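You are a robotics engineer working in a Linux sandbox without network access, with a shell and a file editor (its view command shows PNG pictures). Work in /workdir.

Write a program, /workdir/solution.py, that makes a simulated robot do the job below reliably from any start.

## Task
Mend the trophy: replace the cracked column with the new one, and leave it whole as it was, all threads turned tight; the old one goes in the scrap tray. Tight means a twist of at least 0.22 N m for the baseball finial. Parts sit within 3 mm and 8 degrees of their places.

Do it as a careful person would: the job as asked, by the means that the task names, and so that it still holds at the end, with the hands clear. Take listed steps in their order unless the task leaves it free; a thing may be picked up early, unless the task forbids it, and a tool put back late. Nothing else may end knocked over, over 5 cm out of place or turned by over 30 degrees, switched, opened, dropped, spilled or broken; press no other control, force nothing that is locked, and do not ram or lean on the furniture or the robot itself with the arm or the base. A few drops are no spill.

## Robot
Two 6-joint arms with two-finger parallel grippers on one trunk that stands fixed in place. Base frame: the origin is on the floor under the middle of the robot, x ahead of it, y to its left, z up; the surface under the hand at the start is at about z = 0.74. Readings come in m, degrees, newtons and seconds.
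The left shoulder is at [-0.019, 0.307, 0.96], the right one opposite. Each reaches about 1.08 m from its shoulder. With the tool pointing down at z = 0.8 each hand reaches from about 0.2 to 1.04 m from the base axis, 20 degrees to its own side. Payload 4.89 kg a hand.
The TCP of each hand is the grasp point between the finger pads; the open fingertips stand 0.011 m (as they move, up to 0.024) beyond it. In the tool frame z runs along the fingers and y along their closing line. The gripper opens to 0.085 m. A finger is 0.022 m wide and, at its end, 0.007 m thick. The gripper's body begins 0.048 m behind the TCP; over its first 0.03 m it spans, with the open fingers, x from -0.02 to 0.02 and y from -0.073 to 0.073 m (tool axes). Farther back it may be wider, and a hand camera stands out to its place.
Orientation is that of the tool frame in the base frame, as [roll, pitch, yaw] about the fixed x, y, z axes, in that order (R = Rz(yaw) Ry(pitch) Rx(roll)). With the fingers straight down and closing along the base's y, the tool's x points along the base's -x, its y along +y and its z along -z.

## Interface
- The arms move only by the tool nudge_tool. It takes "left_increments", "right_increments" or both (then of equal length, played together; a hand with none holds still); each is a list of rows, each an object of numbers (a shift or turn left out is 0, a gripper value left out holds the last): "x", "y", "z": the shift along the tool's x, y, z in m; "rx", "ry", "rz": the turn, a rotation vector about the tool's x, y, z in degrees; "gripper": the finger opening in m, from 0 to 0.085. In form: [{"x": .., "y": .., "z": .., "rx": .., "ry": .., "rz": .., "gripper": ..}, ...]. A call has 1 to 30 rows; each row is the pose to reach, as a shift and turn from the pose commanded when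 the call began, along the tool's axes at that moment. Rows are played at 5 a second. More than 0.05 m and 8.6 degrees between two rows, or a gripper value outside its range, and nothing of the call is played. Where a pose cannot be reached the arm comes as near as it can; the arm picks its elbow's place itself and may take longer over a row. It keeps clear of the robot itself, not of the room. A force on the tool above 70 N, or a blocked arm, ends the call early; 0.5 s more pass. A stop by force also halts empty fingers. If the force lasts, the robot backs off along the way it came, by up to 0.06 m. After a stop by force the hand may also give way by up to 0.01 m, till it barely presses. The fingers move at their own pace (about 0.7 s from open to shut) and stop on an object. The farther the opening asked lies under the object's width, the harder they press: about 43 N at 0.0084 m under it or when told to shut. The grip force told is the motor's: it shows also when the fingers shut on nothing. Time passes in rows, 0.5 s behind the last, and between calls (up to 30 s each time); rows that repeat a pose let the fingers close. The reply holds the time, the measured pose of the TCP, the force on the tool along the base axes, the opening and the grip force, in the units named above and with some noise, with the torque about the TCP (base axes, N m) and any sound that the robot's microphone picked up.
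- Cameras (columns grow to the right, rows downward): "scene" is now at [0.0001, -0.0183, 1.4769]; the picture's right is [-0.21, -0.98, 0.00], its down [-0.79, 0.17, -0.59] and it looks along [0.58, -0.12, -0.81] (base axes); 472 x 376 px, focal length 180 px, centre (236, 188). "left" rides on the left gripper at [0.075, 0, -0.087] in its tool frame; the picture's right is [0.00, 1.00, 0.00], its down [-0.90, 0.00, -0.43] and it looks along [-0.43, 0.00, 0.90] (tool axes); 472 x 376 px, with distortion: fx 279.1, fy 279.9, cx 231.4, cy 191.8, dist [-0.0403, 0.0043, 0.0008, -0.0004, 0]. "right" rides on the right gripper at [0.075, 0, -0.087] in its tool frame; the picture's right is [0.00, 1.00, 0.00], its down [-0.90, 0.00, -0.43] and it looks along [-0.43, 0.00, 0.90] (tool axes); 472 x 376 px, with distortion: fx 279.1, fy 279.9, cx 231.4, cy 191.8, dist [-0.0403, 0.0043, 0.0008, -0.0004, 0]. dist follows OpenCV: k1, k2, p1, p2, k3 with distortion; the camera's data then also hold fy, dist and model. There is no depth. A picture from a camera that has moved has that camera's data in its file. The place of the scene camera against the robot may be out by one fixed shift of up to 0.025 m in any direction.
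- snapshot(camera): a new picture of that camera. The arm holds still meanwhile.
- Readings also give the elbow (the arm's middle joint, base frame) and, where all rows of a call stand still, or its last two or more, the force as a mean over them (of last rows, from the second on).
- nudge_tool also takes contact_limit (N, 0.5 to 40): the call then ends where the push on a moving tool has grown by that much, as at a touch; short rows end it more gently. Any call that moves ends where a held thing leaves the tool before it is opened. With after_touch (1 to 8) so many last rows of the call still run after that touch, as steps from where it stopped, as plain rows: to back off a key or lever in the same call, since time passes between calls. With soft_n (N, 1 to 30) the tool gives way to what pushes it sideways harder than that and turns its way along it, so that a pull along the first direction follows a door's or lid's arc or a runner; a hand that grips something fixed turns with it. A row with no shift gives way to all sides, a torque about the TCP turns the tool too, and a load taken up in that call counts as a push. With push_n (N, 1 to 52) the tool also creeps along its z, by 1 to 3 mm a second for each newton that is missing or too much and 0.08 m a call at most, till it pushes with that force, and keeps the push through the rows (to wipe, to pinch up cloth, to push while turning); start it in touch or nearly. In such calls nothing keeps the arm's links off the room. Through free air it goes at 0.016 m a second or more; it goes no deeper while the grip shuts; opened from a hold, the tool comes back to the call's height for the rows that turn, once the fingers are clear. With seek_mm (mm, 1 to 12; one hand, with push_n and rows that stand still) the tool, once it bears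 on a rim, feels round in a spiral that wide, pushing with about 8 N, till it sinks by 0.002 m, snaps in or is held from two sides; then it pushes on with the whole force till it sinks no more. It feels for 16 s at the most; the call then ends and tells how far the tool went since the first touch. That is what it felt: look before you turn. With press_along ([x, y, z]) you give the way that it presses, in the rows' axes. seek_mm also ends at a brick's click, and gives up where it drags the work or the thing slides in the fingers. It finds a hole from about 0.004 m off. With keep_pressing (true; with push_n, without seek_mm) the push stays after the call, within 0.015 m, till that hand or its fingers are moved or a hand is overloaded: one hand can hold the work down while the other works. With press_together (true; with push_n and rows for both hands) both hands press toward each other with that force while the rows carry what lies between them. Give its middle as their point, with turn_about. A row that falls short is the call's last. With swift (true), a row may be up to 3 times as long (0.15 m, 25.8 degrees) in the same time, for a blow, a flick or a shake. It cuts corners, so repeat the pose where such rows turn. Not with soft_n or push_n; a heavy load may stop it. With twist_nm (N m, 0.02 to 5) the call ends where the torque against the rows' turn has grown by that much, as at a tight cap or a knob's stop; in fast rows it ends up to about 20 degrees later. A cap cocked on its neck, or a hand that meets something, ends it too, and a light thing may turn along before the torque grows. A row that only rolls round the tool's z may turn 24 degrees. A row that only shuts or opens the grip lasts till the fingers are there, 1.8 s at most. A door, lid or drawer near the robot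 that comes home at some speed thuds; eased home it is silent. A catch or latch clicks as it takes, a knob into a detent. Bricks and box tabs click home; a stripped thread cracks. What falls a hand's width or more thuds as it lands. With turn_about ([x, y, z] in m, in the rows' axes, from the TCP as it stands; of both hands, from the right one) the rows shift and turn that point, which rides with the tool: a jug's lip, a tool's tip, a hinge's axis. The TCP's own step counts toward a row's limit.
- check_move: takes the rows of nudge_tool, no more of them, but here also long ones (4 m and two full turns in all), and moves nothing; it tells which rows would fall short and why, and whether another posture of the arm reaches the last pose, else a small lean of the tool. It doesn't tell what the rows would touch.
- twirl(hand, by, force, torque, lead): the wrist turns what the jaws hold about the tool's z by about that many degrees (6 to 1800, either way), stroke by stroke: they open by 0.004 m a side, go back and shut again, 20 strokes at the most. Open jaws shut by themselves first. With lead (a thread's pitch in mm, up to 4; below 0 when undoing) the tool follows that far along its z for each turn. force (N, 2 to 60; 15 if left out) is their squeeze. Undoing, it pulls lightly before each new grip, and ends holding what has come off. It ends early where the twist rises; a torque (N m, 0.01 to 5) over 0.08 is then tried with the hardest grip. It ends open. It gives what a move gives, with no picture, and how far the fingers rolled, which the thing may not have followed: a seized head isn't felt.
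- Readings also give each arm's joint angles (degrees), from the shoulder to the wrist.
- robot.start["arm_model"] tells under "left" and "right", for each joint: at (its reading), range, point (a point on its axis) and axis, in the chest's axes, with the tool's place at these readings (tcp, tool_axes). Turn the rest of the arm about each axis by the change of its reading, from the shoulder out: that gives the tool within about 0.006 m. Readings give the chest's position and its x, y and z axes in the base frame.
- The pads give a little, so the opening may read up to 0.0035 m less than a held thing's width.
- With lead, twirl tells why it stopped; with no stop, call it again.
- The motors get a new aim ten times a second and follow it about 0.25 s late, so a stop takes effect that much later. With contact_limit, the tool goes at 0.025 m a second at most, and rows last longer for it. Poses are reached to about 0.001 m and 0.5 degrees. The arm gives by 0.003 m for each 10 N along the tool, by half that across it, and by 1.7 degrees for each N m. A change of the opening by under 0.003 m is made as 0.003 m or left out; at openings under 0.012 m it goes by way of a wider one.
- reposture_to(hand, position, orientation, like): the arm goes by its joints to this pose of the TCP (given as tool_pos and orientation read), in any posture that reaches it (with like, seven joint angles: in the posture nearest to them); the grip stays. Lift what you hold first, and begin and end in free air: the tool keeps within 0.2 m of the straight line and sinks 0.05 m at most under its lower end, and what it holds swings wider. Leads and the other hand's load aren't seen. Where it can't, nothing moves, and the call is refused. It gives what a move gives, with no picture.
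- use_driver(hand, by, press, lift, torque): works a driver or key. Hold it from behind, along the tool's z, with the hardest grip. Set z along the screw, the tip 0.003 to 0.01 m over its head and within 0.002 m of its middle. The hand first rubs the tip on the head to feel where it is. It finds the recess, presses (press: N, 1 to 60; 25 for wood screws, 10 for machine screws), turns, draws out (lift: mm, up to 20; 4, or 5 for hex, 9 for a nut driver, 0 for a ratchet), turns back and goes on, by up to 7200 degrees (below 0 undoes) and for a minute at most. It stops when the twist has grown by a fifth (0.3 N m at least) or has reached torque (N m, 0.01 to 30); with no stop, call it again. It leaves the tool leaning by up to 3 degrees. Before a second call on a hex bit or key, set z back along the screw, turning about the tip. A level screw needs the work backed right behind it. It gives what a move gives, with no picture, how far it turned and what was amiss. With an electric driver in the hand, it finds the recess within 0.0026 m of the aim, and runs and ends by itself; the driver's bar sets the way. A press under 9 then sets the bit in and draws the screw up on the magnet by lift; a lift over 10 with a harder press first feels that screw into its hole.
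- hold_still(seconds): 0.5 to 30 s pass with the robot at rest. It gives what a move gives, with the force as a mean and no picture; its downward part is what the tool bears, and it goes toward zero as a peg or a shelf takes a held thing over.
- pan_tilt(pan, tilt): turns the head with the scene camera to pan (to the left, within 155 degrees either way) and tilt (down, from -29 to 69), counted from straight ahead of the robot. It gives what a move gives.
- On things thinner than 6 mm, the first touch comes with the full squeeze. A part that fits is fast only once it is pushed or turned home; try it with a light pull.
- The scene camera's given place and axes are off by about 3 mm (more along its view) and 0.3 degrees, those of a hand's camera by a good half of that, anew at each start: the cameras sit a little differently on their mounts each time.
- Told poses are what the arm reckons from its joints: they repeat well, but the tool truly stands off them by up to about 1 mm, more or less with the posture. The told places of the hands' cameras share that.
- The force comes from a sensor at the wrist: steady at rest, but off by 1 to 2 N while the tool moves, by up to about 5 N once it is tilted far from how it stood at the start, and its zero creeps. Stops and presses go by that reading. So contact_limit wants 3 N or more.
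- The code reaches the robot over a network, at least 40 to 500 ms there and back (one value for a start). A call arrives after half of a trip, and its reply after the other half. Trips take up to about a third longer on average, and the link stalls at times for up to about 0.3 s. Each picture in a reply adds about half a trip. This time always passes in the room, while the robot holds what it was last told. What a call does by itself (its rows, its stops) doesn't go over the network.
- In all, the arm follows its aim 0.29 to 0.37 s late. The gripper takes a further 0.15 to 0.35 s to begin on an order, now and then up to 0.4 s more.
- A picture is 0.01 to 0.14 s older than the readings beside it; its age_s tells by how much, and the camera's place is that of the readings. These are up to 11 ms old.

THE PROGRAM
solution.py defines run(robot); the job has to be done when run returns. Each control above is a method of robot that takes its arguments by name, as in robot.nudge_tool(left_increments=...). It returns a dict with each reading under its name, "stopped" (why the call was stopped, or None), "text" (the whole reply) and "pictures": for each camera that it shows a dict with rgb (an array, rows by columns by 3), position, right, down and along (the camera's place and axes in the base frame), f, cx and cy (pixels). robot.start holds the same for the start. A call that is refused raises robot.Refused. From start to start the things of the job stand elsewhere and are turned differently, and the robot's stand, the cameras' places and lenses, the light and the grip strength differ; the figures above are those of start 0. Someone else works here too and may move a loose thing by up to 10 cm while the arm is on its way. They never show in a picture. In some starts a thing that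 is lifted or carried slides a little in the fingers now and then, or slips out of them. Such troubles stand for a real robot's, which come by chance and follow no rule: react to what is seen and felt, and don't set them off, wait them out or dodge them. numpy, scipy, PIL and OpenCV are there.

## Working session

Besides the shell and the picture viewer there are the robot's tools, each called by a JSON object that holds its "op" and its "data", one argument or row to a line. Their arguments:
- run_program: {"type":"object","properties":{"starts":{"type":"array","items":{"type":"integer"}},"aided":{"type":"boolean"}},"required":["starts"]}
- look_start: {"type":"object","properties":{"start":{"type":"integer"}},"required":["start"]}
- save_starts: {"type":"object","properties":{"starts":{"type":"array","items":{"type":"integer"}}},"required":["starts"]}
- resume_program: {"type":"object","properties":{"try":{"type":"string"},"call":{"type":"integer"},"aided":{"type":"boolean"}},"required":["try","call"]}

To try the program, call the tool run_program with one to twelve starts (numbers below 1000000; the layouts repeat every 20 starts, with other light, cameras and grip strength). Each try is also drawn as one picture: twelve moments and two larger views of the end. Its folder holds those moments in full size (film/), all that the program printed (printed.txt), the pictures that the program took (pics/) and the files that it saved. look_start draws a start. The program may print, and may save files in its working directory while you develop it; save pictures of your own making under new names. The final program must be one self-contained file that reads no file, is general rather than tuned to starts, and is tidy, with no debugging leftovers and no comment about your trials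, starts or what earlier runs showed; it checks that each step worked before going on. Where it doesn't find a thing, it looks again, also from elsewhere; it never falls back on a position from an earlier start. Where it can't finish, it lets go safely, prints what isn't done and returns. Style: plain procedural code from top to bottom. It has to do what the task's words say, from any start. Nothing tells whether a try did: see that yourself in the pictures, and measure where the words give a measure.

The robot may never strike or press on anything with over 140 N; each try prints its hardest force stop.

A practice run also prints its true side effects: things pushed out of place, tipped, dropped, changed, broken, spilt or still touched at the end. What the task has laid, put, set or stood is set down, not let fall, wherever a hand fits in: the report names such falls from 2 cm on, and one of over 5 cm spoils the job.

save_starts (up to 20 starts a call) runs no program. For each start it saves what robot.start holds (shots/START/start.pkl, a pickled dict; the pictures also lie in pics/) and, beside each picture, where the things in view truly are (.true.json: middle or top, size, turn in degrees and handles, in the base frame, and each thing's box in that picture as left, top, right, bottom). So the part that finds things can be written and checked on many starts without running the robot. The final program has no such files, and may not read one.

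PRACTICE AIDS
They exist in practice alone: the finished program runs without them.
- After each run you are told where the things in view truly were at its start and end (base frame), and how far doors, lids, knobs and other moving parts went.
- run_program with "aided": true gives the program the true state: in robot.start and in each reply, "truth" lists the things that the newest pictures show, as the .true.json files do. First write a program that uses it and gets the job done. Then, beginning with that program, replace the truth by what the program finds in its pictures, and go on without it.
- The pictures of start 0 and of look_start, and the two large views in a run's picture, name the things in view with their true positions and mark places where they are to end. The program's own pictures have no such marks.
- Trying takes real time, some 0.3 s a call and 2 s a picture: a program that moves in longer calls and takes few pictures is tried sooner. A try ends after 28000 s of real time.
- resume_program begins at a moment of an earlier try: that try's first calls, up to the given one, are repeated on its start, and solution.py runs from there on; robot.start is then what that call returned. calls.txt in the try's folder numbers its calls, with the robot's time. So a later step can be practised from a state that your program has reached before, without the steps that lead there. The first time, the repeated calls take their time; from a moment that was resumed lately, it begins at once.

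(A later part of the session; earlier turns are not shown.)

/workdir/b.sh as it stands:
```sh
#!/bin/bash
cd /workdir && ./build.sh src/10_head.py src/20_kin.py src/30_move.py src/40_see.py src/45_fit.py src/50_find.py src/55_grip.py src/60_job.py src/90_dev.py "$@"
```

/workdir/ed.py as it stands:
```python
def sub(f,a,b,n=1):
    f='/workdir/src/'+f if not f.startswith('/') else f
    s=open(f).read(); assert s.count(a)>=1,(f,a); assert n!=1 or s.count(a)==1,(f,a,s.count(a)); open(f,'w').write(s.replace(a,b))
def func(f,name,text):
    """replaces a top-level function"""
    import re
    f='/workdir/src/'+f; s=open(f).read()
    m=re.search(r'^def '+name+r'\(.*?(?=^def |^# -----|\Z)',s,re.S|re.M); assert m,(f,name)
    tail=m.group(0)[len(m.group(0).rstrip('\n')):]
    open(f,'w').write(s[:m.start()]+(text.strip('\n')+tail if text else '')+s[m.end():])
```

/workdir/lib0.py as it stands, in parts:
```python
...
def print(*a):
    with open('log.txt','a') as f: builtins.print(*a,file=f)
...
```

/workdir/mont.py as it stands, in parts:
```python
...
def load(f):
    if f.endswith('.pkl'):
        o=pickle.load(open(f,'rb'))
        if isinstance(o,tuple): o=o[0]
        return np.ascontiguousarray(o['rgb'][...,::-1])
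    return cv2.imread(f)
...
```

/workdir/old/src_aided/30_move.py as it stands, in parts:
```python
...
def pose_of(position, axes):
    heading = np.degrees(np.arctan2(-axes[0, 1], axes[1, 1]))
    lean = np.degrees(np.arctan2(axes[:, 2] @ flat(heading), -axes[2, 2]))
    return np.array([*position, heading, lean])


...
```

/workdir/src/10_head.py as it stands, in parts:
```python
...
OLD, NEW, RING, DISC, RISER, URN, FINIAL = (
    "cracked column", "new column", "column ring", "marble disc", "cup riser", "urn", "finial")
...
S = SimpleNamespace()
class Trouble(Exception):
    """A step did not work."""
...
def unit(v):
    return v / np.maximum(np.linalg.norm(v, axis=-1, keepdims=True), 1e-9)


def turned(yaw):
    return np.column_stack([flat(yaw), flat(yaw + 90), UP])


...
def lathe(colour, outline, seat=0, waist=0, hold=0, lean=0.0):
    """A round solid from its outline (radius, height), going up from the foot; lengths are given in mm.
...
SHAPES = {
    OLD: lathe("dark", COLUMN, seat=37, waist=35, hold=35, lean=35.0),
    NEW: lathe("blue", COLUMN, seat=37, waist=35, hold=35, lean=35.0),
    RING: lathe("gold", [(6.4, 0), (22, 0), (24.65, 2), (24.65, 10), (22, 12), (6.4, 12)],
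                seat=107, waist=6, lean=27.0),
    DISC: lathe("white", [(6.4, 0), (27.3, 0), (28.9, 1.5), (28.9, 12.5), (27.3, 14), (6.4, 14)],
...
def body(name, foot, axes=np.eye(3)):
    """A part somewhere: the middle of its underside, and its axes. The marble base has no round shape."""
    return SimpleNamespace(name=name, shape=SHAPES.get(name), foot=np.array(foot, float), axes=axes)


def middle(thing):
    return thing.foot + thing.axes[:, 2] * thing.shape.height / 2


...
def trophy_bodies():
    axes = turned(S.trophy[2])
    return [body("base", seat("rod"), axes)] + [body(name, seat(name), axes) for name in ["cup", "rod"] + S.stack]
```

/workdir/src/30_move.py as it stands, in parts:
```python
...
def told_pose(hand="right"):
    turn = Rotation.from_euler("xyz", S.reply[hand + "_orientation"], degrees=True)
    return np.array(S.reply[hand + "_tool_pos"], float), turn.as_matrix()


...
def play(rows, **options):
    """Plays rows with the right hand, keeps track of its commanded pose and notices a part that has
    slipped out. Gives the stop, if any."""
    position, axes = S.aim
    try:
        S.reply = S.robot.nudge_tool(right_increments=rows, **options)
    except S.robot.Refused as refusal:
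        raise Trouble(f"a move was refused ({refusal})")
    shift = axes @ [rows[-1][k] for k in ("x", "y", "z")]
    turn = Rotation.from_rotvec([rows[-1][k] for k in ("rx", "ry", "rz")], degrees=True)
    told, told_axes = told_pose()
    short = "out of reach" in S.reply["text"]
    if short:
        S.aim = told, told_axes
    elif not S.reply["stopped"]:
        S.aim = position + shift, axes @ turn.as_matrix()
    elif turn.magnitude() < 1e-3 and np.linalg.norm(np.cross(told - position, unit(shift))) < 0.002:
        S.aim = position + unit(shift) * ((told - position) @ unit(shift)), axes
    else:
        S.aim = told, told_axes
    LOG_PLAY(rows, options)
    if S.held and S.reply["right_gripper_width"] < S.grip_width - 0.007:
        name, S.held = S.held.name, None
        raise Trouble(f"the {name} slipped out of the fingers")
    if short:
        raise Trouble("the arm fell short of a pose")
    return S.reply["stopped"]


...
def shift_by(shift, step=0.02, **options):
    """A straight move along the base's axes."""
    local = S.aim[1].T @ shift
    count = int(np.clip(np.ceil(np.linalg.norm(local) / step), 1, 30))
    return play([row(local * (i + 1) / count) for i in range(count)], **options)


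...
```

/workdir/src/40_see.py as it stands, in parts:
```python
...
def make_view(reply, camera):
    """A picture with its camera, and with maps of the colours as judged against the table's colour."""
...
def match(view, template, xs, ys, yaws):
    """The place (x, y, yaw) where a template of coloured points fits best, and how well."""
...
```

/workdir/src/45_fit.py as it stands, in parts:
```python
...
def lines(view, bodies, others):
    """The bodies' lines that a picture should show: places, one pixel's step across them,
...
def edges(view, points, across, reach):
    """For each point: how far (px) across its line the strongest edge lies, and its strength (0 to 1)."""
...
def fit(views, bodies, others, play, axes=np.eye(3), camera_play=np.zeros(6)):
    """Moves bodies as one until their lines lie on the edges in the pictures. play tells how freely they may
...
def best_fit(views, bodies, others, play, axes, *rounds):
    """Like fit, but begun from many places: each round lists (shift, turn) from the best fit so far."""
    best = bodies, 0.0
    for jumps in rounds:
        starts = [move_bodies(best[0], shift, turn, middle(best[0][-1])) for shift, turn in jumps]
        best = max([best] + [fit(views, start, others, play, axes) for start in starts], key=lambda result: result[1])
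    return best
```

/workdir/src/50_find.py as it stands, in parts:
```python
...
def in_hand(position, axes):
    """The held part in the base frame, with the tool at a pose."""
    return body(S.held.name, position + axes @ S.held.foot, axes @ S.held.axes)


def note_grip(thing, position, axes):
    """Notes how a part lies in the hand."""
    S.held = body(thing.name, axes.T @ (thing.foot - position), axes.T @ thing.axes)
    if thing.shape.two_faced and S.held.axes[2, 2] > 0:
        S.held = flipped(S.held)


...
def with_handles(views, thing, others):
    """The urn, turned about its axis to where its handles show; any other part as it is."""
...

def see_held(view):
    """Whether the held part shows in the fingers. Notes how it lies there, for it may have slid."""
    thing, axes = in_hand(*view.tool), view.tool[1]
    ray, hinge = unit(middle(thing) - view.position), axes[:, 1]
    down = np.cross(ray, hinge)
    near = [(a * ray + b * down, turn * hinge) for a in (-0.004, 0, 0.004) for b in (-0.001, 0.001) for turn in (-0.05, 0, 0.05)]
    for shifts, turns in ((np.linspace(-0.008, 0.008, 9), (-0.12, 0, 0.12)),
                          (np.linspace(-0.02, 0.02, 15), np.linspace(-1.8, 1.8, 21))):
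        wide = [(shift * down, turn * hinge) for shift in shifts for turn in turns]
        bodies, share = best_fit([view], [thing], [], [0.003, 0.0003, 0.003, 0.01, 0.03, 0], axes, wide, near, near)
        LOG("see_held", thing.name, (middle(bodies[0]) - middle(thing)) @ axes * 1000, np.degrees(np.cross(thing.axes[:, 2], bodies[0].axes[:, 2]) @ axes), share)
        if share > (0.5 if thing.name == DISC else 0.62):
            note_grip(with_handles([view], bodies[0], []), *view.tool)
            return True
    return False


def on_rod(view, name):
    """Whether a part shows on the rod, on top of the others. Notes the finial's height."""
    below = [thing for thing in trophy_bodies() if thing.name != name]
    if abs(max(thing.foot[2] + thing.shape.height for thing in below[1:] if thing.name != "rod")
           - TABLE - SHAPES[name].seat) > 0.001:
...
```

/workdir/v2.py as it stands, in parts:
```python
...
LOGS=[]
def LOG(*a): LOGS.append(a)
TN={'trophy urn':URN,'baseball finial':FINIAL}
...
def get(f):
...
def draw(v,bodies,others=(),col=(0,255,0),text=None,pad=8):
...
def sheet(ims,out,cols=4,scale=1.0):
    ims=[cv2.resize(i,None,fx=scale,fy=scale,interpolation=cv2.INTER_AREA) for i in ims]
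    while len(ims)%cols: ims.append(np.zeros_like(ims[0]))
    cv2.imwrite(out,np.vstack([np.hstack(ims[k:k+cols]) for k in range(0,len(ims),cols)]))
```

```bash
cd /workdir && cat > h10.py <<'E'
import re,glob,numpy as np
rows=[]
for f in sorted(glob.glob('runs/014_start*/log.txt')):
    L=[]
    for l in open(f):
        if not l.startswith('  play'): continue
        m=re.match(r'  play ([\d.]+) (\S+) (\d+) (\{.*?\}) (.*)\| (\[.*?\]) (\[.*?\]).* F (\[.*?\]).* err (\[.*?\]) ?(.*)',l)
        L.append((m.group(2),eval(m.group(4)),np.array(eval(m.group(6))),np.array(eval(m.group(9))),m.group(10),np.array(eval(m.group(8)))))
    rows.append(L)
import collections
D=collections.defaultdict(list)
for L in rows:
    for a,b,c in zip(L,L[1:],L[2:]):
        if a[4] or b[4] or c[4] or max(abs(x[5]).max() for x in (a,b,c))>3: continue
        D[a[0].split('.')[-1] if 'travel' in a[0] else a[0],b[0]].append(np.r_[a[3],b[3]])
for k,v in D.items():
    v=np.array(v)
    if len(v)>25:
        x,y=v[:,:2].ravel(),v[:,3:5].ravel()
        print(k,len(v),'sd %.2f -> %.2f  slope %.2f'%(x.std(),y.std(),(x*y).sum()/(x*x).sum()), 'z %.2f %.2f -> %.2f %.2f'%(v[:,2].mean(),v[:,2].std(),v[:,5].mean(),v[:,5].std()))
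E
python3 h10.py
```

```text
('travel', 'locate_trophy.travel') 36 sd 0.31 -> 0.29  slope 0.04 z -0.10 0.28 -> -0.06 0.28
('travel', 'look_at.travel') 95 sd 0.41 -> 0.40  slope 0.01 z -0.05 0.43 -> -0.11 0.42
('travel', 'lower_over_finial.travel') 29 sd 0.59 -> 0.60  slope 0.85 z -0.35 0.44 -> -0.16 0.37
('travel', 'trim.shift_by') 184 sd 0.53 -> 0.42  slope 0.27 z 0.04 0.49 -> -0.02 0.44
('trim.shift_by', 'feel.shift_by') 97 sd 0.44 -> 0.40  slope 0.63 z 0.03 0.39 -> 0.04 0.39
('grip_finial.roll_by', 'trim.shift_by') 93 sd 0.63 -> 0.71  slope 0.92 z -0.60 0.82 -> -0.64 0.96
('clear_away.unscrew', 'unscrew.open_to') 63 sd 0.80 -> 0.71  slope 0.75 z -0.61 0.76 -> -0.76 0.79
('unscrew.open_to', 'grip_finial.roll_by') 72 sd 0.76 -> 0.72  slope 0.89 z -0.74 0.77 -> -0.81 0.78
('trim.shift_by', 'grip_finial.close_to') 40 sd 0.83 -> 0.88  slope 0.92 z -0.89 0.87 -> -0.75 0.75
('grip_finial.close_to', 'unscrew.roll_by') 52 sd 0.77 -> 0.75  slope 0.86 z -0.73 0.76 -> -0.81 0.85
('grip_finial.roll_by', 'grip_finial.close_to') 31 sd 0.51 -> 0.63  slope 1.11 z -0.85 0.75 -> -0.72 0.73
('unscrew.roll_by', 'clear_away.unscrew') 44 sd 0.67 -> 0.69  slope 0.98 z -0.80 0.89 -> -1.81 0.96
('clear_away.unscrew', 'clear_away.unscrew') 59 sd 0.70 -> 0.68  slope 0.95 z -1.68 0.93 -> -0.83 0.86
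('feel.shift_by', 'set_down.travel') 80 sd 0.41 -> 0.60  slope 0.64 z -0.13 0.61 -> -0.16 0.70
('set_down.open_to', 'set_down.shift_by') 87 sd 0.48 -> 0.46  slope 0.55 z 0.00 0.05 -> -0.01 0.32
('set_down.shift_by', 'take_off.travel') 45 sd 0.48 -> 0.52  slope 0.49 z -0.00 0.31 -> 0.08 0.44
('travel', 'take_off.travel') 27 sd 0.63 -> 0.46  slope 0.16 z 0.16 0.59 -> 0.00 0.45
('trim.shift_by', 'take_off.shift_by') 47 sd 0.41 -> 0.38  slope 0.54 z -0.03 0.43 -> 0.07 0.39
('take_off.shift_by', 'trim.shift_by') 46 sd 0.36 -> 0.44  slope 0.58 z 0.12 0.40 -> 0.08 0.37
('feel.shift_by', 'grasp.close_to') 61 sd 0.33 -> 0.34  slope 0.98 z 0.02 0.28 -> 0.17 0.35
('grasp.close_to', 'feel.shift_by') 57 sd 0.40 -> 0.33  slope 0.44 z 0.17 0.35 -> 0.04 0.35
('travel', 'set_down.travel') 45 sd 0.65 -> 0.66  slope 0.82 z -0.18 0.72 -> -0.19 0.70
('feel.shift_by', 'trim.shift_by') 105 sd 0.43 -> 0.49  slope 0.66 z -0.05 0.37 -> -0.04 0.42
('trim.shift_by', 'grasp.close_to') 93 sd 0.46 -> 0.42  slope 0.73 z -0.02 0.40 -> 0.13 0.40
('trim.shift_by', 'take_up.shift_by') 81 sd 0.42 -> 0.37  slope 0.41 z -0.01 0.45 -> 0.02 0.37
('take_up.shift_by', 'feel.shift_by') 102 sd 0.36 -> 0.38  slope 0.52 z 0.00 0.37 -> -0.05 0.34
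('grasp.close_to', 'take_up.shift_by') 86 sd 0.41 -> 0.33  slope 0.53 z 0.14 0.40 -> -0.04 0.36
('take_up.shift_by', 'bring_over_rod.travel') 83 sd 0.33 -> 0.44  slope 0.11 z -0.04 0.36 -> -0.11 0.36
('travel', 'bring_over_rod.travel') 117 sd 0.43 -> 0.41  slope 0.36 z -0.13 0.40 -> -0.11 0.41
('put_on.open_to', 'put_on.shift_by') 58 sd 0.35 -> 0.30  slope 0.17 z 0.01 0.09 -> 0.04 0.27
('put_on.shift_by', 'take_up.travel') 59 sd 0.30 -> 0.49  slope 0.28 z 0.04 0.26 -> 0.02 0.48
('travel', 'take_up.travel') 29 sd 0.38 -> 0.42  slope -0.05 z -0.01 0.36 -> 0.09 0.34
('screw_home.let_go_finial', 'let_go_finial.open_to') 38 sd 0.48 -> 0.46  slope 0.67 z -3.06 1.62 -> -3.52 1.67
('let_go_finial.open_to', 'grip_finial.roll_by') 58 sd 0.45 -> 0.41  slope -0.38 z -3.81 1.76 -> -0.36 0.76
```

```bash
cd /workdir && python3 - <<'E'
from ed import *
func('30_move.py','feel','''
def feel(shift, limit, slack=0.001, step=0.004):
    """A straight move that ends where the hand meets something. Gives the length of the way left."""
    way, goal, left = unit(shift), told_pose()[0] + shift, np.linalg.norm(shift)
    for _ in range(8):
        stopped = shift_by(left * way, step, contact_limit=limit)
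        before, left = left, (goal - told_pose()[0]) @ way
        if not stopped or left < slack or left > before - 0.001:
            break
    return left
''')
func('30_move.py','trim','''
def take_reading():
    """Lets the measured pose correct the reckoning of the commanded one, which drifts."""
    told, told_axes = told_pose()
    drift = Rotation.from_matrix(S.aim[1].T @ told_axes).as_rotvec()
    S.aim = S.aim[0] + 0.4 * (told - S.aim[0]), S.aim[1] @ Rotation.from_rotvec(0.4 * drift).as_matrix()


def trim(position):
    """A short, exact move to a position."""
    take_reading()
    if np.linalg.norm(position - S.aim[0]) > 0.0004:
        shift_by(position - S.aim[0], 0.01)
''')
sub('30_move.py','''    told, told_axes = told_pose()
    drift = Rotation.from_matrix(S.aim[1].T @ told_axes).as_rotvec()
    S.aim = S.aim[0] + 0.4 * (told - S.aim[0]), S.aim[1] @ Rotation.from_rotvec(0.4 * drift).as_matrix()


def shifted''','''    take_reading()


def shifted''')
sub('30_move.py','''        name, S.held = S.held.name, None
        raise Trouble(f"the {name} slipped out of the fingers")''','''        S.fallen, S.held = S.held.name, None
        raise Trouble(f"the {S.fallen} slipped out of the fingers")''')
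func('50_find.py','see_held','''
def see_held(view):
    """Whether the held part shows in the fingers. Notes how it lies there, for it may have slid."""
    thing, axes = in_hand(*view.tool), view.tool[1]
    ray, hinge = unit(middle(thing) - view.position), axes[:, 1]
    down = np.cross(ray, hinge)
    unmoved = fit([view], [thing], [], [0.003, 0.003, 0, 0, 0, 0])
    near = [(a * ray + b * down, turn * hinge)
            for a, b, turn in product((-0.004, 0, 0.004), (-0.001, 0.001), (-0.05, 0, 0.05))]
    for shifts, turns in ((np.linspace(-0.008, 0.008, 9), (-0.12, 0, 0.12)),
                          (np.linspace(-0.02, 0.02, 15), np.linspace(-1.8, 1.8, 21))):
        wide = [(shift * down, turn * hinge) for shift in shifts for turn in turns]
        bodies, share = best_fit([view], [thing], [], [0.003, 0.0003, 0.003, 0.01, 0.03, 0], axes, wide, near, near)
        LOG("see_held", thing.name, (middle(bodies[0]) - middle(thing)) @ axes * 1000, np.degrees(np.cross(thing.axes[:, 2], bodies[0].axes[:, 2]) @ axes), share, "unmoved", (middle(unmoved[0][0]) - middle(thing)) @ axes * 1000, unmoved[1])
        if unmoved[1] > share - 0.04:  # one picture tells little of depth and tilt
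            bodies = unmoved[0]
        if share > (0.5 if thing.name == DISC else 0.62):
            note_grip(with_handles([view], bodies[0], []), *view.tool)
            return True
    return False
''')
E
cat > h11.py <<'E'
from v2 import *
from multiprocessing import Pool
def one(d):
    fs=sorted(glob.glob(d+'/*.pkl')); k=[i for i,f in enumerate(fs) if 'locate_trophy_right' in f and 'look_at' not in f][:3]
    views=[get(f) for f in [fs[k[0]-1]]+[fs[i] for i in k]]
    _,_,st=pickle.load(open(fs[k[-1]+1],'rb')); S.trophy=st['trophy'].copy(); S.mounting=np.zeros(6)
    bodies,share=fit(views,trophy_bodies(),[],[0.005,0.005,0,0,0,0.05],camera_play=[0.002]*3+[0.0007]*3); m=S.mounting.copy(); out=[]
    for f in [f for f in fs if 'fetch.take_up' in f]:
        pic,T,st=pickle.load(open(f,'rb')); get(f); S.mounting=m; v=make_view(dict(st['reply'],pictures={'right':pic}),'right')
        T={TN.get(t['name'],t['name']):t for t in T}
        if not S.held or S.held.name not in T: continue
        n=S.held.name; before=in_hand(*v.tool); LOGS.clear(); see_held(v); L=[l for l in LOGS if l[0]=='see_held'][0]; th=in_hand(*v.tool)
        R=turned(pose_of(*v.tool)[3]); c=np.array(T[n]['centre'])
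        out.append((n,d[-2:],os.path.basename(f)[:3],(c-middle(before))@R*1000,(c-middle(th))@R*1000,L[2],L[3][1],L[4],L[7],T[n]['tilt'],middle(S.held)[1]*1000))
    return out
with Pool(2) as p: res=sum(p.map(one,sorted(glob.glob('runs/014_start*'))),[])
for r in sorted(res,key=lambda r:r[0]): print(r[0][-6:],r[1],r[2],'prior err',r[3].round(1),'new err',r[4].round(1),'| free',r[5].round(1),'%.1f'%r[6],'share %.2f unmoved %.2f'%(r[7],r[8]),'t',r[9],'y %.1f'%r[10],'*'*bool(r[8]<r[7]-0.04))
E
OMP_NUM_THREADS=1 python3 h11.py
```

```text
n ring 20 047 prior err [ 0.9 -0.6 -0.7] new err [ 0.4 -0.3 -0.7] | free [-0.6 -0.4  0.5] -0.3 share 0.90 unmoved 0.88 t 0 y 0.1 
n ring 20 054 prior err [0.7 0.4 0.4] new err [ 0.1 -0.3  0.4] | free [-0.6  0.6  0.2] -0.4 share 0.98 unmoved 0.98 t 0 y 0.2 
n ring 21 047 prior err [-0.7  0.4 -0. ] new err [ 0.   0.5 -1. ] | free [ 0.2 -0.1 -1.3] 0.6 share 0.87 unmoved 0.79 t 0 y 0.1 *
n ring 29 047 prior err [ 1.5 -1.2 -0.5] new err [ 0.5 -0.4 -0.5] | free [-1.2 -0.8  0.9] 0.0 share 0.89 unmoved 0.87 t 0 y 0.2 
n ring 31 053 prior err [-0.4 -0.3 -0.5] new err [ 0.2 -0.1 -0.5] | free [ 1.  -0.2 -0.9] 0.2 share 0.99 unmoved 0.96 t 0 y -0.0 
n ring 32 049 prior err [ 1.2 -0.5  0.4] new err [-0.   0.   0.4] | free [-0.9 -0.5  0.3] 0.1 share 0.88 unmoved 0.88 t 0 y -0.1 
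n ring 33 056 prior err [-0.5  0.5  0.3] new err [-0.9 -0.1  0.3] | free [-0.1  0.6 -0.2] 0.1 share 0.91 unmoved 0.89 t 0 y 0.2 
n ring 34 047 prior err [-0.1 -0.3  0.2] new err [-0.   0.2  0.2] | free [-0.1 -0.5  0.3] 0.2 share 0.89 unmoved 0.87 t 0 y 0.2 
n ring 34 054 prior err [ 0.8  0.4 -0.3] new err [ 0.5 -0.3 -0.3] | free [-0.6  0.6  0.6] -0.3 share 0.93 unmoved 0.91 t 180 y 0.2 
n ring 35 049 prior err [ 1.  -0.3 -0.3] new err [ 0.5  0.2 -0.3] | free [-0.5 -0.5  0.4] -0.2 share 0.96 unmoved 0.94 t 0 y 0.1 
n ring 36 049 prior err [-1.6 -0.2  0.6] new err [-0.2 -0.   0.6] | free [ 2.  -0.3 -2.2] 0.2 share 0.89 unmoved 0.88 t 0 y 0.2 
n ring 36 056 prior err [-2.5  0.2  0.2] new err [ 0.2  0.4 -1.1] | free [ 1.8 -0.2 -2.4] 0.7 share 0.84 unmoved 0.73 t 1 y 0.1 *
n ring 37 047 prior err [-0.8 -0.4  0.4] new err [-0.6 -0.2  0.4] | free [ 0.6 -0.3 -0.9] 0.1 share 0.97 unmoved 0.95 t 0 y 0.2 
n ring 38 053 prior err [0.1 0.3 0.3] new err [-0.3  0.4  0.3] | free [-0.2 -0.  -0.2] -0.0 share 0.93 unmoved 0.93 t 0 y 0.2 
n ring 39 047 prior err [0.9 0.6 0.2] new err [0.8 0.1 0.2] | free [ 0.1  0.5 -0.3] -0.3 share 0.96 unmoved 0.96 t 0 y 0.3 
 riser 20 066 prior err [-0.2 -0.3 -0.3] new err [-0.5  0.  -0.3] | free [-0.4 -0.4  0.3] -0.1 share 0.94 unmoved 0.93 t 0 y 0.1 
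 riser 21 059 prior err [-0.8  0.3  0.7] new err [-1.7  0.4  0.7] | free [-0.2 -0.2 -0.6] 0.0 share 0.89 unmoved 0.86 t 0 y 0.1 
 riser 29 059 prior err [ 1.6 -0.1  0.1] new err [ 0.3 -0.2  0.1] | free [-1.3  0.1  0.9] 0.3 share 0.98 unmoved 0.97 t 0 y 0.2 
 riser 31 065 prior err [ 1.   0.8 -0.3] new err [-0.1  0.6 -0.3] | free [-0.6  0.3 -0.1] -0.1 share 0.99 unmoved 0.98 t 0 y -0.0 
 riser 32 077 prior err [ 0.9  0.3 -0.2] new err [-0.8  0.1 -0.2] | free [-1.1  0.3  0.2] -0.1 share 0.95 unmoved 0.95 t 0 y -0.1 
 riser 33 068 prior err [-0.7  0.4  0.5] new err [ 0.1 -0.   0.5] | free [ 0.7  0.4 -0.4] -0.2 share 0.95 unmoved 0.94 t 0 y 0.2 
 riser 34 078 prior err [-1.8 -0.5  0.1] new err [-1.1 -1.1  0.1] | free [ 0.6  0.6 -0.3] -0.0 share 0.95 unmoved 0.94 t 0 y 0.3 
 riser 35 061 prior err [ 2.1 -0.2  0.7] new err [-0.  -0.4  0.7] | free [-2.2  0.1  1.3] -0.6 share 0.92 unmoved 0.88 t 0 y 0.2 
 riser 36 068 prior err [0.1 0.5 0.6] new err [ 1.  -0.3 -0.2] | free [ 0.4  0.8 -1.1] -0.0 share 0.97 unmoved 0.93 t 0 y 0.1 *
 riser 37 059 prior err [-0.3  0.9  0. ] new err [-0.5  0.7  0. ] | free [ 0.   0.2 -0.3] -0.2 share 0.89 unmoved 0.88 t 0 y 0.1 
 riser 37 066 prior err [-0.9 -0.3 -0.2] new err [-1.1 -0.3 -0.2] | free [-0.1 -0.  -0. ] -0.0 share 0.97 unmoved 0.97 t 0 y 0.2 
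 riser 38 065 prior err [-0.4  0.   0.2] new err [-0.9 -0.5  0.2] | free [-0.6  0.6  0.1] -0.8 share 0.89 unmoved 0.88 t 0 y 0.1 
 riser 39 066 prior err [-0.1 -0.8  0.3] new err [-0.4 -0.4  0.3] | free [ 0.2 -0.3 -0.5] -0.0 share 0.98 unmoved 0.97 t 0 y 0.3 
finial 20 078 prior err [ 0.2 -0.1 -0.8] new err [ 0.  -0.1 -0.8] | free [ 0.4 -0.  -0.7] -1.3 share 0.86 unmoved 0.84 t 0 y 0.1 
finial 20 088 prior err [0.8 0.1 0. ] new err [0.6 0.3 0. ] | free [ 0.  -0.2 -0.3] -0.7 share 0.90 unmoved 0.87 t 0 y 0.1 
finial 21 071 prior err [-0.1 -0.4  0. ] new err [ 0.6 -0.  -1.1] | free [ 0.7 -0.3 -1.1] -2.4 share 0.82 unmoved 0.75 t 0 y 0.3 *
finial 21 081 prior err [-0.7 -0.4  0.4] new err [ 0.2 -0.3 -0.3] | free [ 1.  -0.2 -0.8] -1.7 share 0.84 unmoved 0.79 t 1 y 0.1 *
finial 29 071 prior err [-0.7 -0.3  0.4] new err [-1.  -0.4  0.4] | free [ 0.3  0.1 -0.7] -1.0 share 0.90 unmoved 0.86 t 0 y 0.2 
finial 31 077 prior err [-0.1  0.   0.2] new err [ 0.9  0.3 -0.8] | free [ 1.  -0.3 -1.1] -1.0 share 0.86 unmoved 0.81 t 0 y 0.0 *
finial 32 089 prior err [0.2 0.7 0. ] new err [-0.8  1.   1.1] | free [-0.6 -0.2  1.3] 10.0 share 0.86 unmoved 0.77 t 81 y -0.1 *
finial 32 097 prior err [-0.7 -1.2 -0.6] new err [-1.4 -0.2  0.7] | free [-0.4 -0.2  1.8] -2.7 share 0.83 unmoved 0.78 t 80 y 0.2 *
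finial 32 102 prior err [ 1.1 -0.3 -0.1] new err [ 0.8 -0.5 -0.8] | free [-0.3  0.2 -0.8] -1.6 share 0.87 unmoved 0.83 t 0 y 0.1 *
finial 32 109 prior err [-0.6 -0.6 -0.2] new err [-0.3 -0.1  0.8] | free [-0.5 -0.5  0.9] 1.5 share 0.90 unmoved 0.84 t 82 y -0.2 *
finial 32 114 prior err [ 1.2 -0.6 -0.2] new err [ 0.3 -0.1 -0.2] | free [-0.5 -0.4 -0.7] -0.6 share 0.87 unmoved 0.84 t 0 y 0.1 
finial 32 122 prior err [0.7 0.1 0.1] new err [-0.3  0.1  0.1] | free [-0.5  0.  -0.8] -0.9 share 0.87 unmoved 0.83 t 0 y 0.1 
finial 33 086 prior err [0.5 1.4 0.4] new err [0.2 0.6 0. ] | free [-0.3  0.8 -0.4] -1.9 share 0.87 unmoved 0.82 t 0 y 0.3 *
finial 33 094 prior err [ 0.   0.7 -0.2] new err [-2.3  0.4  2.2] | free [-2.4  0.3  2.3] 4.2 share 0.82 unmoved 0.73 t 0 y 0.2 *
finial 33 102 prior err [ 0.5  0.3 -0.1] new err [-0.   0.2  0.1] | free [-0.6  0.1  0.2] -0.8 share 0.82 unmoved 0.75 t 0 y 0.4 *
finial 33 110 prior err [0.5 0.2 0.3] new err [ 0.7  0.1 -0.3] | free [ 0.3  0.1 -0.7] -2.0 share 0.88 unmoved 0.82 t 0 y 0.0 *
finial 33 118 prior err [ 0.1 -0.1 -0.1] new err [ 0.5  0.1 -0.8] | free [ 0.4 -0.2 -0.7] -1.9 share 0.85 unmoved 0.80 t 0 y -0.1 *
finial 33 126 prior err [0.1 0.6 0.7] new err [-0.1  0.2  0.6] | free [-0.2  0.3 -0.2] -0.9 share 0.86 unmoved 0.74 t 1 y 0.3 *
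finial 33 134 prior err [-0.1  0.8  0.7] new err [ 0.2  0.3 -0.1] | free [ 0.3  0.5 -0.8] -1.3 share 0.82 unmoved 0.73 t 0 y -0.0 *
finial 33 142 prior err [-0.9  0.2 -0.3] new err [-0.4  0.2 -0.7] | free [ 0.5  0.  -0.5] -1.2 share 0.93 unmoved 0.77 t 0 y 0.2 *
finial 34 097 prior err [-0.1  0.2  0. ] new err [-0.6  0.   0. ] | free [-0.3  0.2 -0.2] -0.8 share 0.90 unmoved 0.87 t 0 y 0.3 
finial 35 073 prior err [ 0.1 -0.3  0. ] new err [-0.5 -0.5  0.3] | free [-0.6  0.2  0.3] -1.1 share 0.91 unmoved 0.86 t 0 y 0.2 *
finial 35 080 prior err [ 0.2 -0.7  0.3] new err [ 0.3 -0.6 -0.6] | free [-0.   0.4 -0.9] 0.7 share 0.86 unmoved 0.81 t 82 y 0.1 *
finial 35 085 prior err [-0.3 -0.5  0.6] new err [ 0.5 -0.9  0.5] | free [ 0.7  0.4 -0.2] -1.7 share 0.87 unmoved 0.75 t 0 y 0.4 *
finial 36 080 prior err [0.5 0.5 0. ] new err [ 1.3  0.2 -1.4] | free [ 0.8  0.3 -1.4] -1.0 share 0.86 unmoved 0.75 t 1 y 0.1 *
finial 37 078 prior err [-0.3  0.2  0.2] new err [ 0.9  0.2 -0.6] | free [ 1.2  0.1 -0.8] -1.4 share 0.94 unmoved 0.87 t 1 y 0.1 *
finial 38 077 prior err [ 0.6 -1.5  0.4] new err [ 0.8 -1.4 -0.5] | free [ 0.3 -0.1 -0.9] -1.8 share 0.79 unmoved 0.74 t 0 y 0.3 *
finial 39 078 prior err [-0.7 -0.7  0.1] new err [ 0.6  0.1 -1.1] | free [ 1.3 -0.8 -1.2] -1.8 share 0.85 unmoved 0.76 t 0 y 0.3 *
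finial 39 085 prior err [ 1.1 -0.6 -1. ] new err [ 0.2 -0.5 -1. ] | free [-1.4  0.1  1.4] -1.9 share 0.89 unmoved 0.86 t 82 y 0.2 
finial 39 096 prior err [-0.6 -0.1  0. ] new err [-1.4 -0.4  0.9] | free [-0.8  0.3  0.9] 2.6 share 0.83 unmoved 0.77 t 0 y 0.2 *
e disc 20 060 prior err [ 0.4  0.1 -0.2] new err [-0.5 -0.1 -0.2] | free [-0.7  0.3  0.1] -0.1 share 0.74 unmoved 0.72 t 0 y 0.3 
e disc 21 053 prior err [-0.1  0.2 -0.4] new err [-0.4  0.1 -1.2] | free [-0.6  0.1 -0.5] -0.3 share 0.70 unmoved 0.58 t 0 y 0.1 *
e disc 29 053 prior err [ 0.4 -1.7  0. ] new err [-0.3 -1.   0. ] | free [-0.7 -0.6  0.4] -0.1 share 0.80 unmoved 0.80 t 0 y 0.2 
e disc 31 059 prior err [-0.2  0.4 -0.2] new err [-0.1  0.  -0.2] | free [ 0.3  0.3 -0.5] 0.1 share 0.74 unmoved 0.73 t 0 y 0.1 
e disc 32 055 prior err [ 0.3 -0.   0.2] new err [-0.5 -0.1  0.2] | free [-0.6  0.1 -0.1] -0.3 share 0.88 unmoved 0.88 t 0 y -0.1 
e disc 32 063 prior err [0.5 0.7 0.3] new err [-0.8  0.2  0.3] | free [-0.8  0.5 -0. ] 0.0 share 0.74 unmoved 0.72 t 0 y -0.1 
e disc 32 071 prior err [-0.7 -0.9 -0. ] new err [-0.3 -0.5 -0. ] | free [ 0.4 -0.4 -0.4] -0.3 share 0.87 unmoved 0.86 t 0 y -0.0 
e disc 33 062 prior err [0.9 0.7 0.6] new err [-0.  -0.1  0.6] | free [-1.   0.7  0.5] -0.2 share 0.77 unmoved 0.76 t 0 y 0.2 
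e disc 34 066 prior err [-1.5 -0.2 -0.8] new err [-0.7 -0.   0.6] | free [ 1.4 -0.2  0.9] -3.9 share 0.71 unmoved 0.31 t 4 y 0.3 *
e disc 35 055 prior err [ 1.  -0.4  0.6] new err [0.1 0.  0.6] | free [-2.1 -0.5  2.3] -0.9 share 0.76 unmoved 0.73 t 0 y 0.1 
e disc 36 062 prior err [-0.3 -0.2  0.4] new err [ 0.7  0.2 -0.5] | free [ 0.5 -0.4 -1.3] 0.1 share 0.76 unmoved 0.69 t 180 y 0.2 *
e disc 37 053 prior err [-0.6 -0.3 -0.1] new err [-0.1  0.2 -0.1] | free [ 0.3 -0.4 -0. ] -0.2 share 0.82 unmoved 0.80 t 0 y 0.2 
e disc 38 059 prior err [1.  0.3 0.1] new err [-0.9 -0.3  0.5] | free [-1.6  0.5  1.2] -0.8 share 0.73 unmoved 0.69 t 0 y 0.1 *
e disc 39 053 prior err [-1.9 -0.8  0.1] new err [-0.3 -0.2  0.1] | free [ 1.5 -0.5 -1.2] -0.4 share 0.71 unmoved 0.68 t 0 y 0.4 
e disc 39 060 prior err [-0.3  0.3 -0.1] new err [-0.3 -0.4 -0.1] | free [ 0.3  0.7 -0.6] -0.3 share 0.91 unmoved 0.90 t 0 y 0.3 
column 20 041 prior err [ 1.   0.3 -0.5] new err [ 0.2 -0.2 -0.5] | free [-0.6  0.4  0.3] -0.1 share 0.86 unmoved 0.87 t 0 y 0.2 
column 21 041 prior err [-0.9  0.1  0.4] new err [-0.3  0.2 -0.6] | free [-0.  -0.1 -1.2] -0.3 share 0.87 unmoved 0.58 t 0 y 0.0 *
column 29 041 prior err [ 0.5 -1.   0.4] new err [ 0.7 -0.9 -0.3] | free [-0.3 -0.1 -0.6] -0.3 share 0.91 unmoved 0.70 t 0 y 0.0 *
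column 31 041 prior err [ 1.5 -0.3 -0.6] new err [ 0.9  0.1 -0.6] | free [-0.5 -0.4  0.4] -0.0 share 0.91 unmoved 0.90 t 0 y -0.1 
column 32 043 prior err [-0.5 -0.1 -0.1] new err [-0.6  0.2 -0.1] | free [ 0.3 -0.2 -0.7] -0.3 share 0.80 unmoved 0.81 t 0 y -0.1 
column 33 042 prior err [-0.8  0.6 -0.1] new err [-0.8 -0.2 -0.1] | free [-0.   0.8  0. ] -0.2 share 0.90 unmoved 0.90 t 0 y 0.3 
column 33 050 prior err [-1.1 -0.2 -0.4] new err [-1.  -0.4 -0.2] | free [0.2 0.2 0.1] -0.0 share 0.89 unmoved 0.84 t 0 y 0.3 *
column 34 041 prior err [0.5 0.2 0.3] new err [-0.9  0.4  0.3] | free [-0.9 -0.2  0.3] -0.2 share 0.93 unmoved 0.92 t 0 y 0.1 
column 35 043 prior err [1.3 0.4 0.3] new err [ 0.2 -0.2  0.6] | free [-0.8  0.5  0.9] -0.4 share 0.91 unmoved 0.81 t 0 y 0.2 *
column 36 043 prior err [-0.7 -0.   0.3] new err [ 0.1 -0.2 -0.4] | free [ 0.3  0.2 -1.1] -0.1 share 0.87 unmoved 0.61 t 0 y 0.2 *
column 37 041 prior err [-1.2 -0.1  0.1] new err [-1.2 -0.2  0.1] | free [ 0.2  0.2 -0.6] -0.2 share 0.86 unmoved 0.89 t 0 y 0.1 
column 38 041 prior err [ 1.4  0.2 -0.8] new err [-0.3 -0.2 -0.8] | free [-1.5  0.4  1.1] -0.3 share 0.83 unmoved 0.81 t 0 y 0.2 
column 39 041 prior err [-0.5  0.5 -0.1] new err [ 0.3 -0.4 -0.1] | free [ 0.9  0.8 -1. ] -0.3 share 0.92 unmoved 0.91 t 0 y 0.3 
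urn 20 072 prior err [ 0.9 -0.2  0. ] new err [ 0.2 -0.5  0. ] | free [-0.7  0.2 -0.1] 0.0 share 0.88 unmoved 0.87 t 0 y 0.2 
urn 21 065 prior err [-0.   0.6  0.6] new err [ 0.6  0.5 -0.9] | free [ 0.6  0.2 -1.5] 0.2 share 0.88 unmoved 0.61 t 0 y 0.0 *
urn 29 065 prior err [-0.8 -0.5  0.4] new err [-0.9 -0.9  0.4] | free [ 0.1  0.3 -0.1] 0.3 share 0.89 unmoved 0.86 t 0 y 0.1 
urn 31 071 prior err [ 0.5 -0.1 -0.2] new err [ 0.6  0.  -0.9] | free [ 0.  -0.1 -0.7] 0.2 share 0.89 unmoved 0.82 t 0 y -0.1 *
urn 32 083 prior err [ 0.4  0.4 -0.1] new err [-0.5  0.5 -0.1] | free [-0.6 -0.1 -0.5] 0.4 share 0.89 unmoved 0.87 t 0 y -0.0 
urn 33 080 prior err [0.3 0.8 0.4] new err [-0.7 -0.   0.4] | free [-1.4  0.9  0.5] -0.1 share 0.90 unmoved 0.87 t 0 y 0.3 
urn 34 084 prior err [ 0.3  0.  -0.5] new err [-0.5  0.5 -0.5] | free [-0.7 -0.4 -0. ] 0.2 share 0.88 unmoved 0.84 t 0 y 0.3 
urn 34 091 prior err [-0.8 -0.2  0.5] new err [-0.2 -1.   0.5] | free [ 0.8  0.6 -0.1] 0.6 share 0.93 unmoved 0.92 t 0 y 0.2 
urn 35 067 prior err [ 0.3 -0.3 -0.3] new err [-0.4 -0.4  0. ] | free [-0.7  0.1  0.3] 0.2 share 0.89 unmoved 0.84 t 0 y 0.2 *
urn 36 074 prior err [-0.6  0.3 -0.5] new err [-0.4  0.  -1.2] | free [ 0.2  0.3 -0.7] -0.4 share 0.86 unmoved 0.81 t 0 y 0.2 *
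urn 37 072 prior err [-0.8  0.4 -0.2] new err [-0.3 -0.2 -0.2] | free [0.5 0.5 0. ] -0.0 share 0.87 unmoved 0.87 t 0 y 0.3 
urn 38 071 prior err [ 0.3 -0.3  0.1] new err [-0.1 -0.7  0.1] | free [-0.2  0.4 -0.1] 0.4 share 0.83 unmoved 0.82 t 0 y 0.2 
urn 39 072 prior err [ 0.1 -0.2 -0.9] new err [ 0.1 -0.3 -0.9] | free [ 0.1 -0.1 -0.3] -0.1 share 0.86 unmoved 0.83 t 0 y 0.2 
```

```bash
cd /workdir && cat > h12.py <<'E'
from v2 import *
import itertools
data=[]
for d in sorted(glob.glob('runs/014_start*')):
    fs=sorted(glob.glob(d+'/*.pkl')); k=[i for i,f in enumerate(fs) if 'locate_trophy_right' in f and 'look_at' not in f][:3]
    views=[get(f) for f in [fs[k[0]-1]]+[fs[i] for i in k]]
    _,_,st=pickle.load(open(fs[k[-1]+1],'rb')); S.trophy=st['trophy'].copy(); S.mounting=np.zeros(6)
    bodies,share=fit(views,trophy_bodies(),[],[0.005,0.005,0,0,0,0.05],camera_play=[0.002]*3+[0.0007]*3); m=S.mounting.copy()
    for f in [f for f in fs if 'fetch.take_up' in f and 'finial' in f][:3]:
        pic,T,st=pickle.load(open(f,'rb')); get(f); S.mounting=m; v=make_view(dict(st['reply'],pictures={'right':pic}),'right'); v.rgb=pic['rgb']; v.f=f
        T={TN.get(t['name'],t['name']):t for t in T}
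        if T[FINIAL]['tilt']<1: data.append((v,in_hand(*v.tool)))
print(len(data))
def shape(R,C,F,H,r2,h2):
    ball=[(R*np.sin(a),C-R*np.cos(a)) for a in np.radians(np.linspace(28,172,12))]
    return lathe('gold',[(3,0),(F,0),(F,H),(r2,h2)]+ball,seat=207,waist=C,hold=11)
def score(p):
    SHAPES[FINIAL]=shape(*p); out=[]
    for v,th in data:
        b,s=fit([v],[body(FINIAL,th.foot,th.axes)],[],[0.003,0.003,0,0,0,0])
        pts,ac,_=lines(v,b,[]); miss,st=edges(v,pts,ac,1.5); out.append((st*np.exp(-(miss/0.6)**2)).mean())
    return np.mean(out)
p=np.array([17.6,30.7,12.9,9,8.2,12.3]); best=score(p); print(best)
for step in (0.6,0.3,0.15):
    for _ in range(3):
        imp=False
        for i in range(6):
            for s in (1,-1):
                q=p.copy(); q[i]+=s*step*(1 if i in(1,3,4,5) else 0.5)
                if q[5]>q[1]-q[0]*np.cos(np.radians(28))-0.1: continue
                c=score(q)
                if c>best+1e-4: p,best,imp=q,c,True
        print(step,p.round(2),best,flush=True)
        if not imp: break
for q in (np.array([17.6,30.7,12.9,9,8.2,12.3]),p):
    SHAPES[FINIAL]=shape(*q); E=[]
    for v,th in data:
        th=body(FINIAL,th.foot,th.axes); S.held=None; note_grip(th,*v.tool); LOGS.clear(); see_held(v); L=[l for l in LOGS if l[0]=='see_held'][0]; E.append([*L[2],L[3][1],L[4],L[7]])
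    print(np.mean(E,0).round(2),np.std(E,0).round(2))
ims=[]
for v,th in data[::3][:6]:
    b,s=fit([v],[body(FINIAL,th.foot,th.axes)],[],[0.003,0.003,0,0,0,0]); ims.append(draw(v,b))
sheet(ims,'my/h12.png',cols=3)
E
OMP_NUM_THREADS=1 python3 h12.py
```

```text
15
0.5075039236503494
0.6 [17.9 30.1 12.9  8.4  8.2 12.3] 0.5843847264497294
0.6 [17.9 30.1 12.9  8.4  8.2 12.3] 0.5843847264497294
0.3 [17.9 30.1 12.9  8.4  8.2 12.3] 0.5843847264497294
0.15 [17.9  30.1  12.9   8.55  8.2  12.3 ] 0.5865897278995916
0.15 [17.9  30.1  12.9   8.55  8.2  12.3 ] 0.5865897278995916
[-0.04  0.06 -0.26 -0.74  0.86  0.8 ] [0.87 0.37 0.89 1.72 0.03 0.05]
[-0.98  0.04  0.51  0.98  0.86  0.82] [0.79 0.4  0.8  1.48 0.04 0.05]
```

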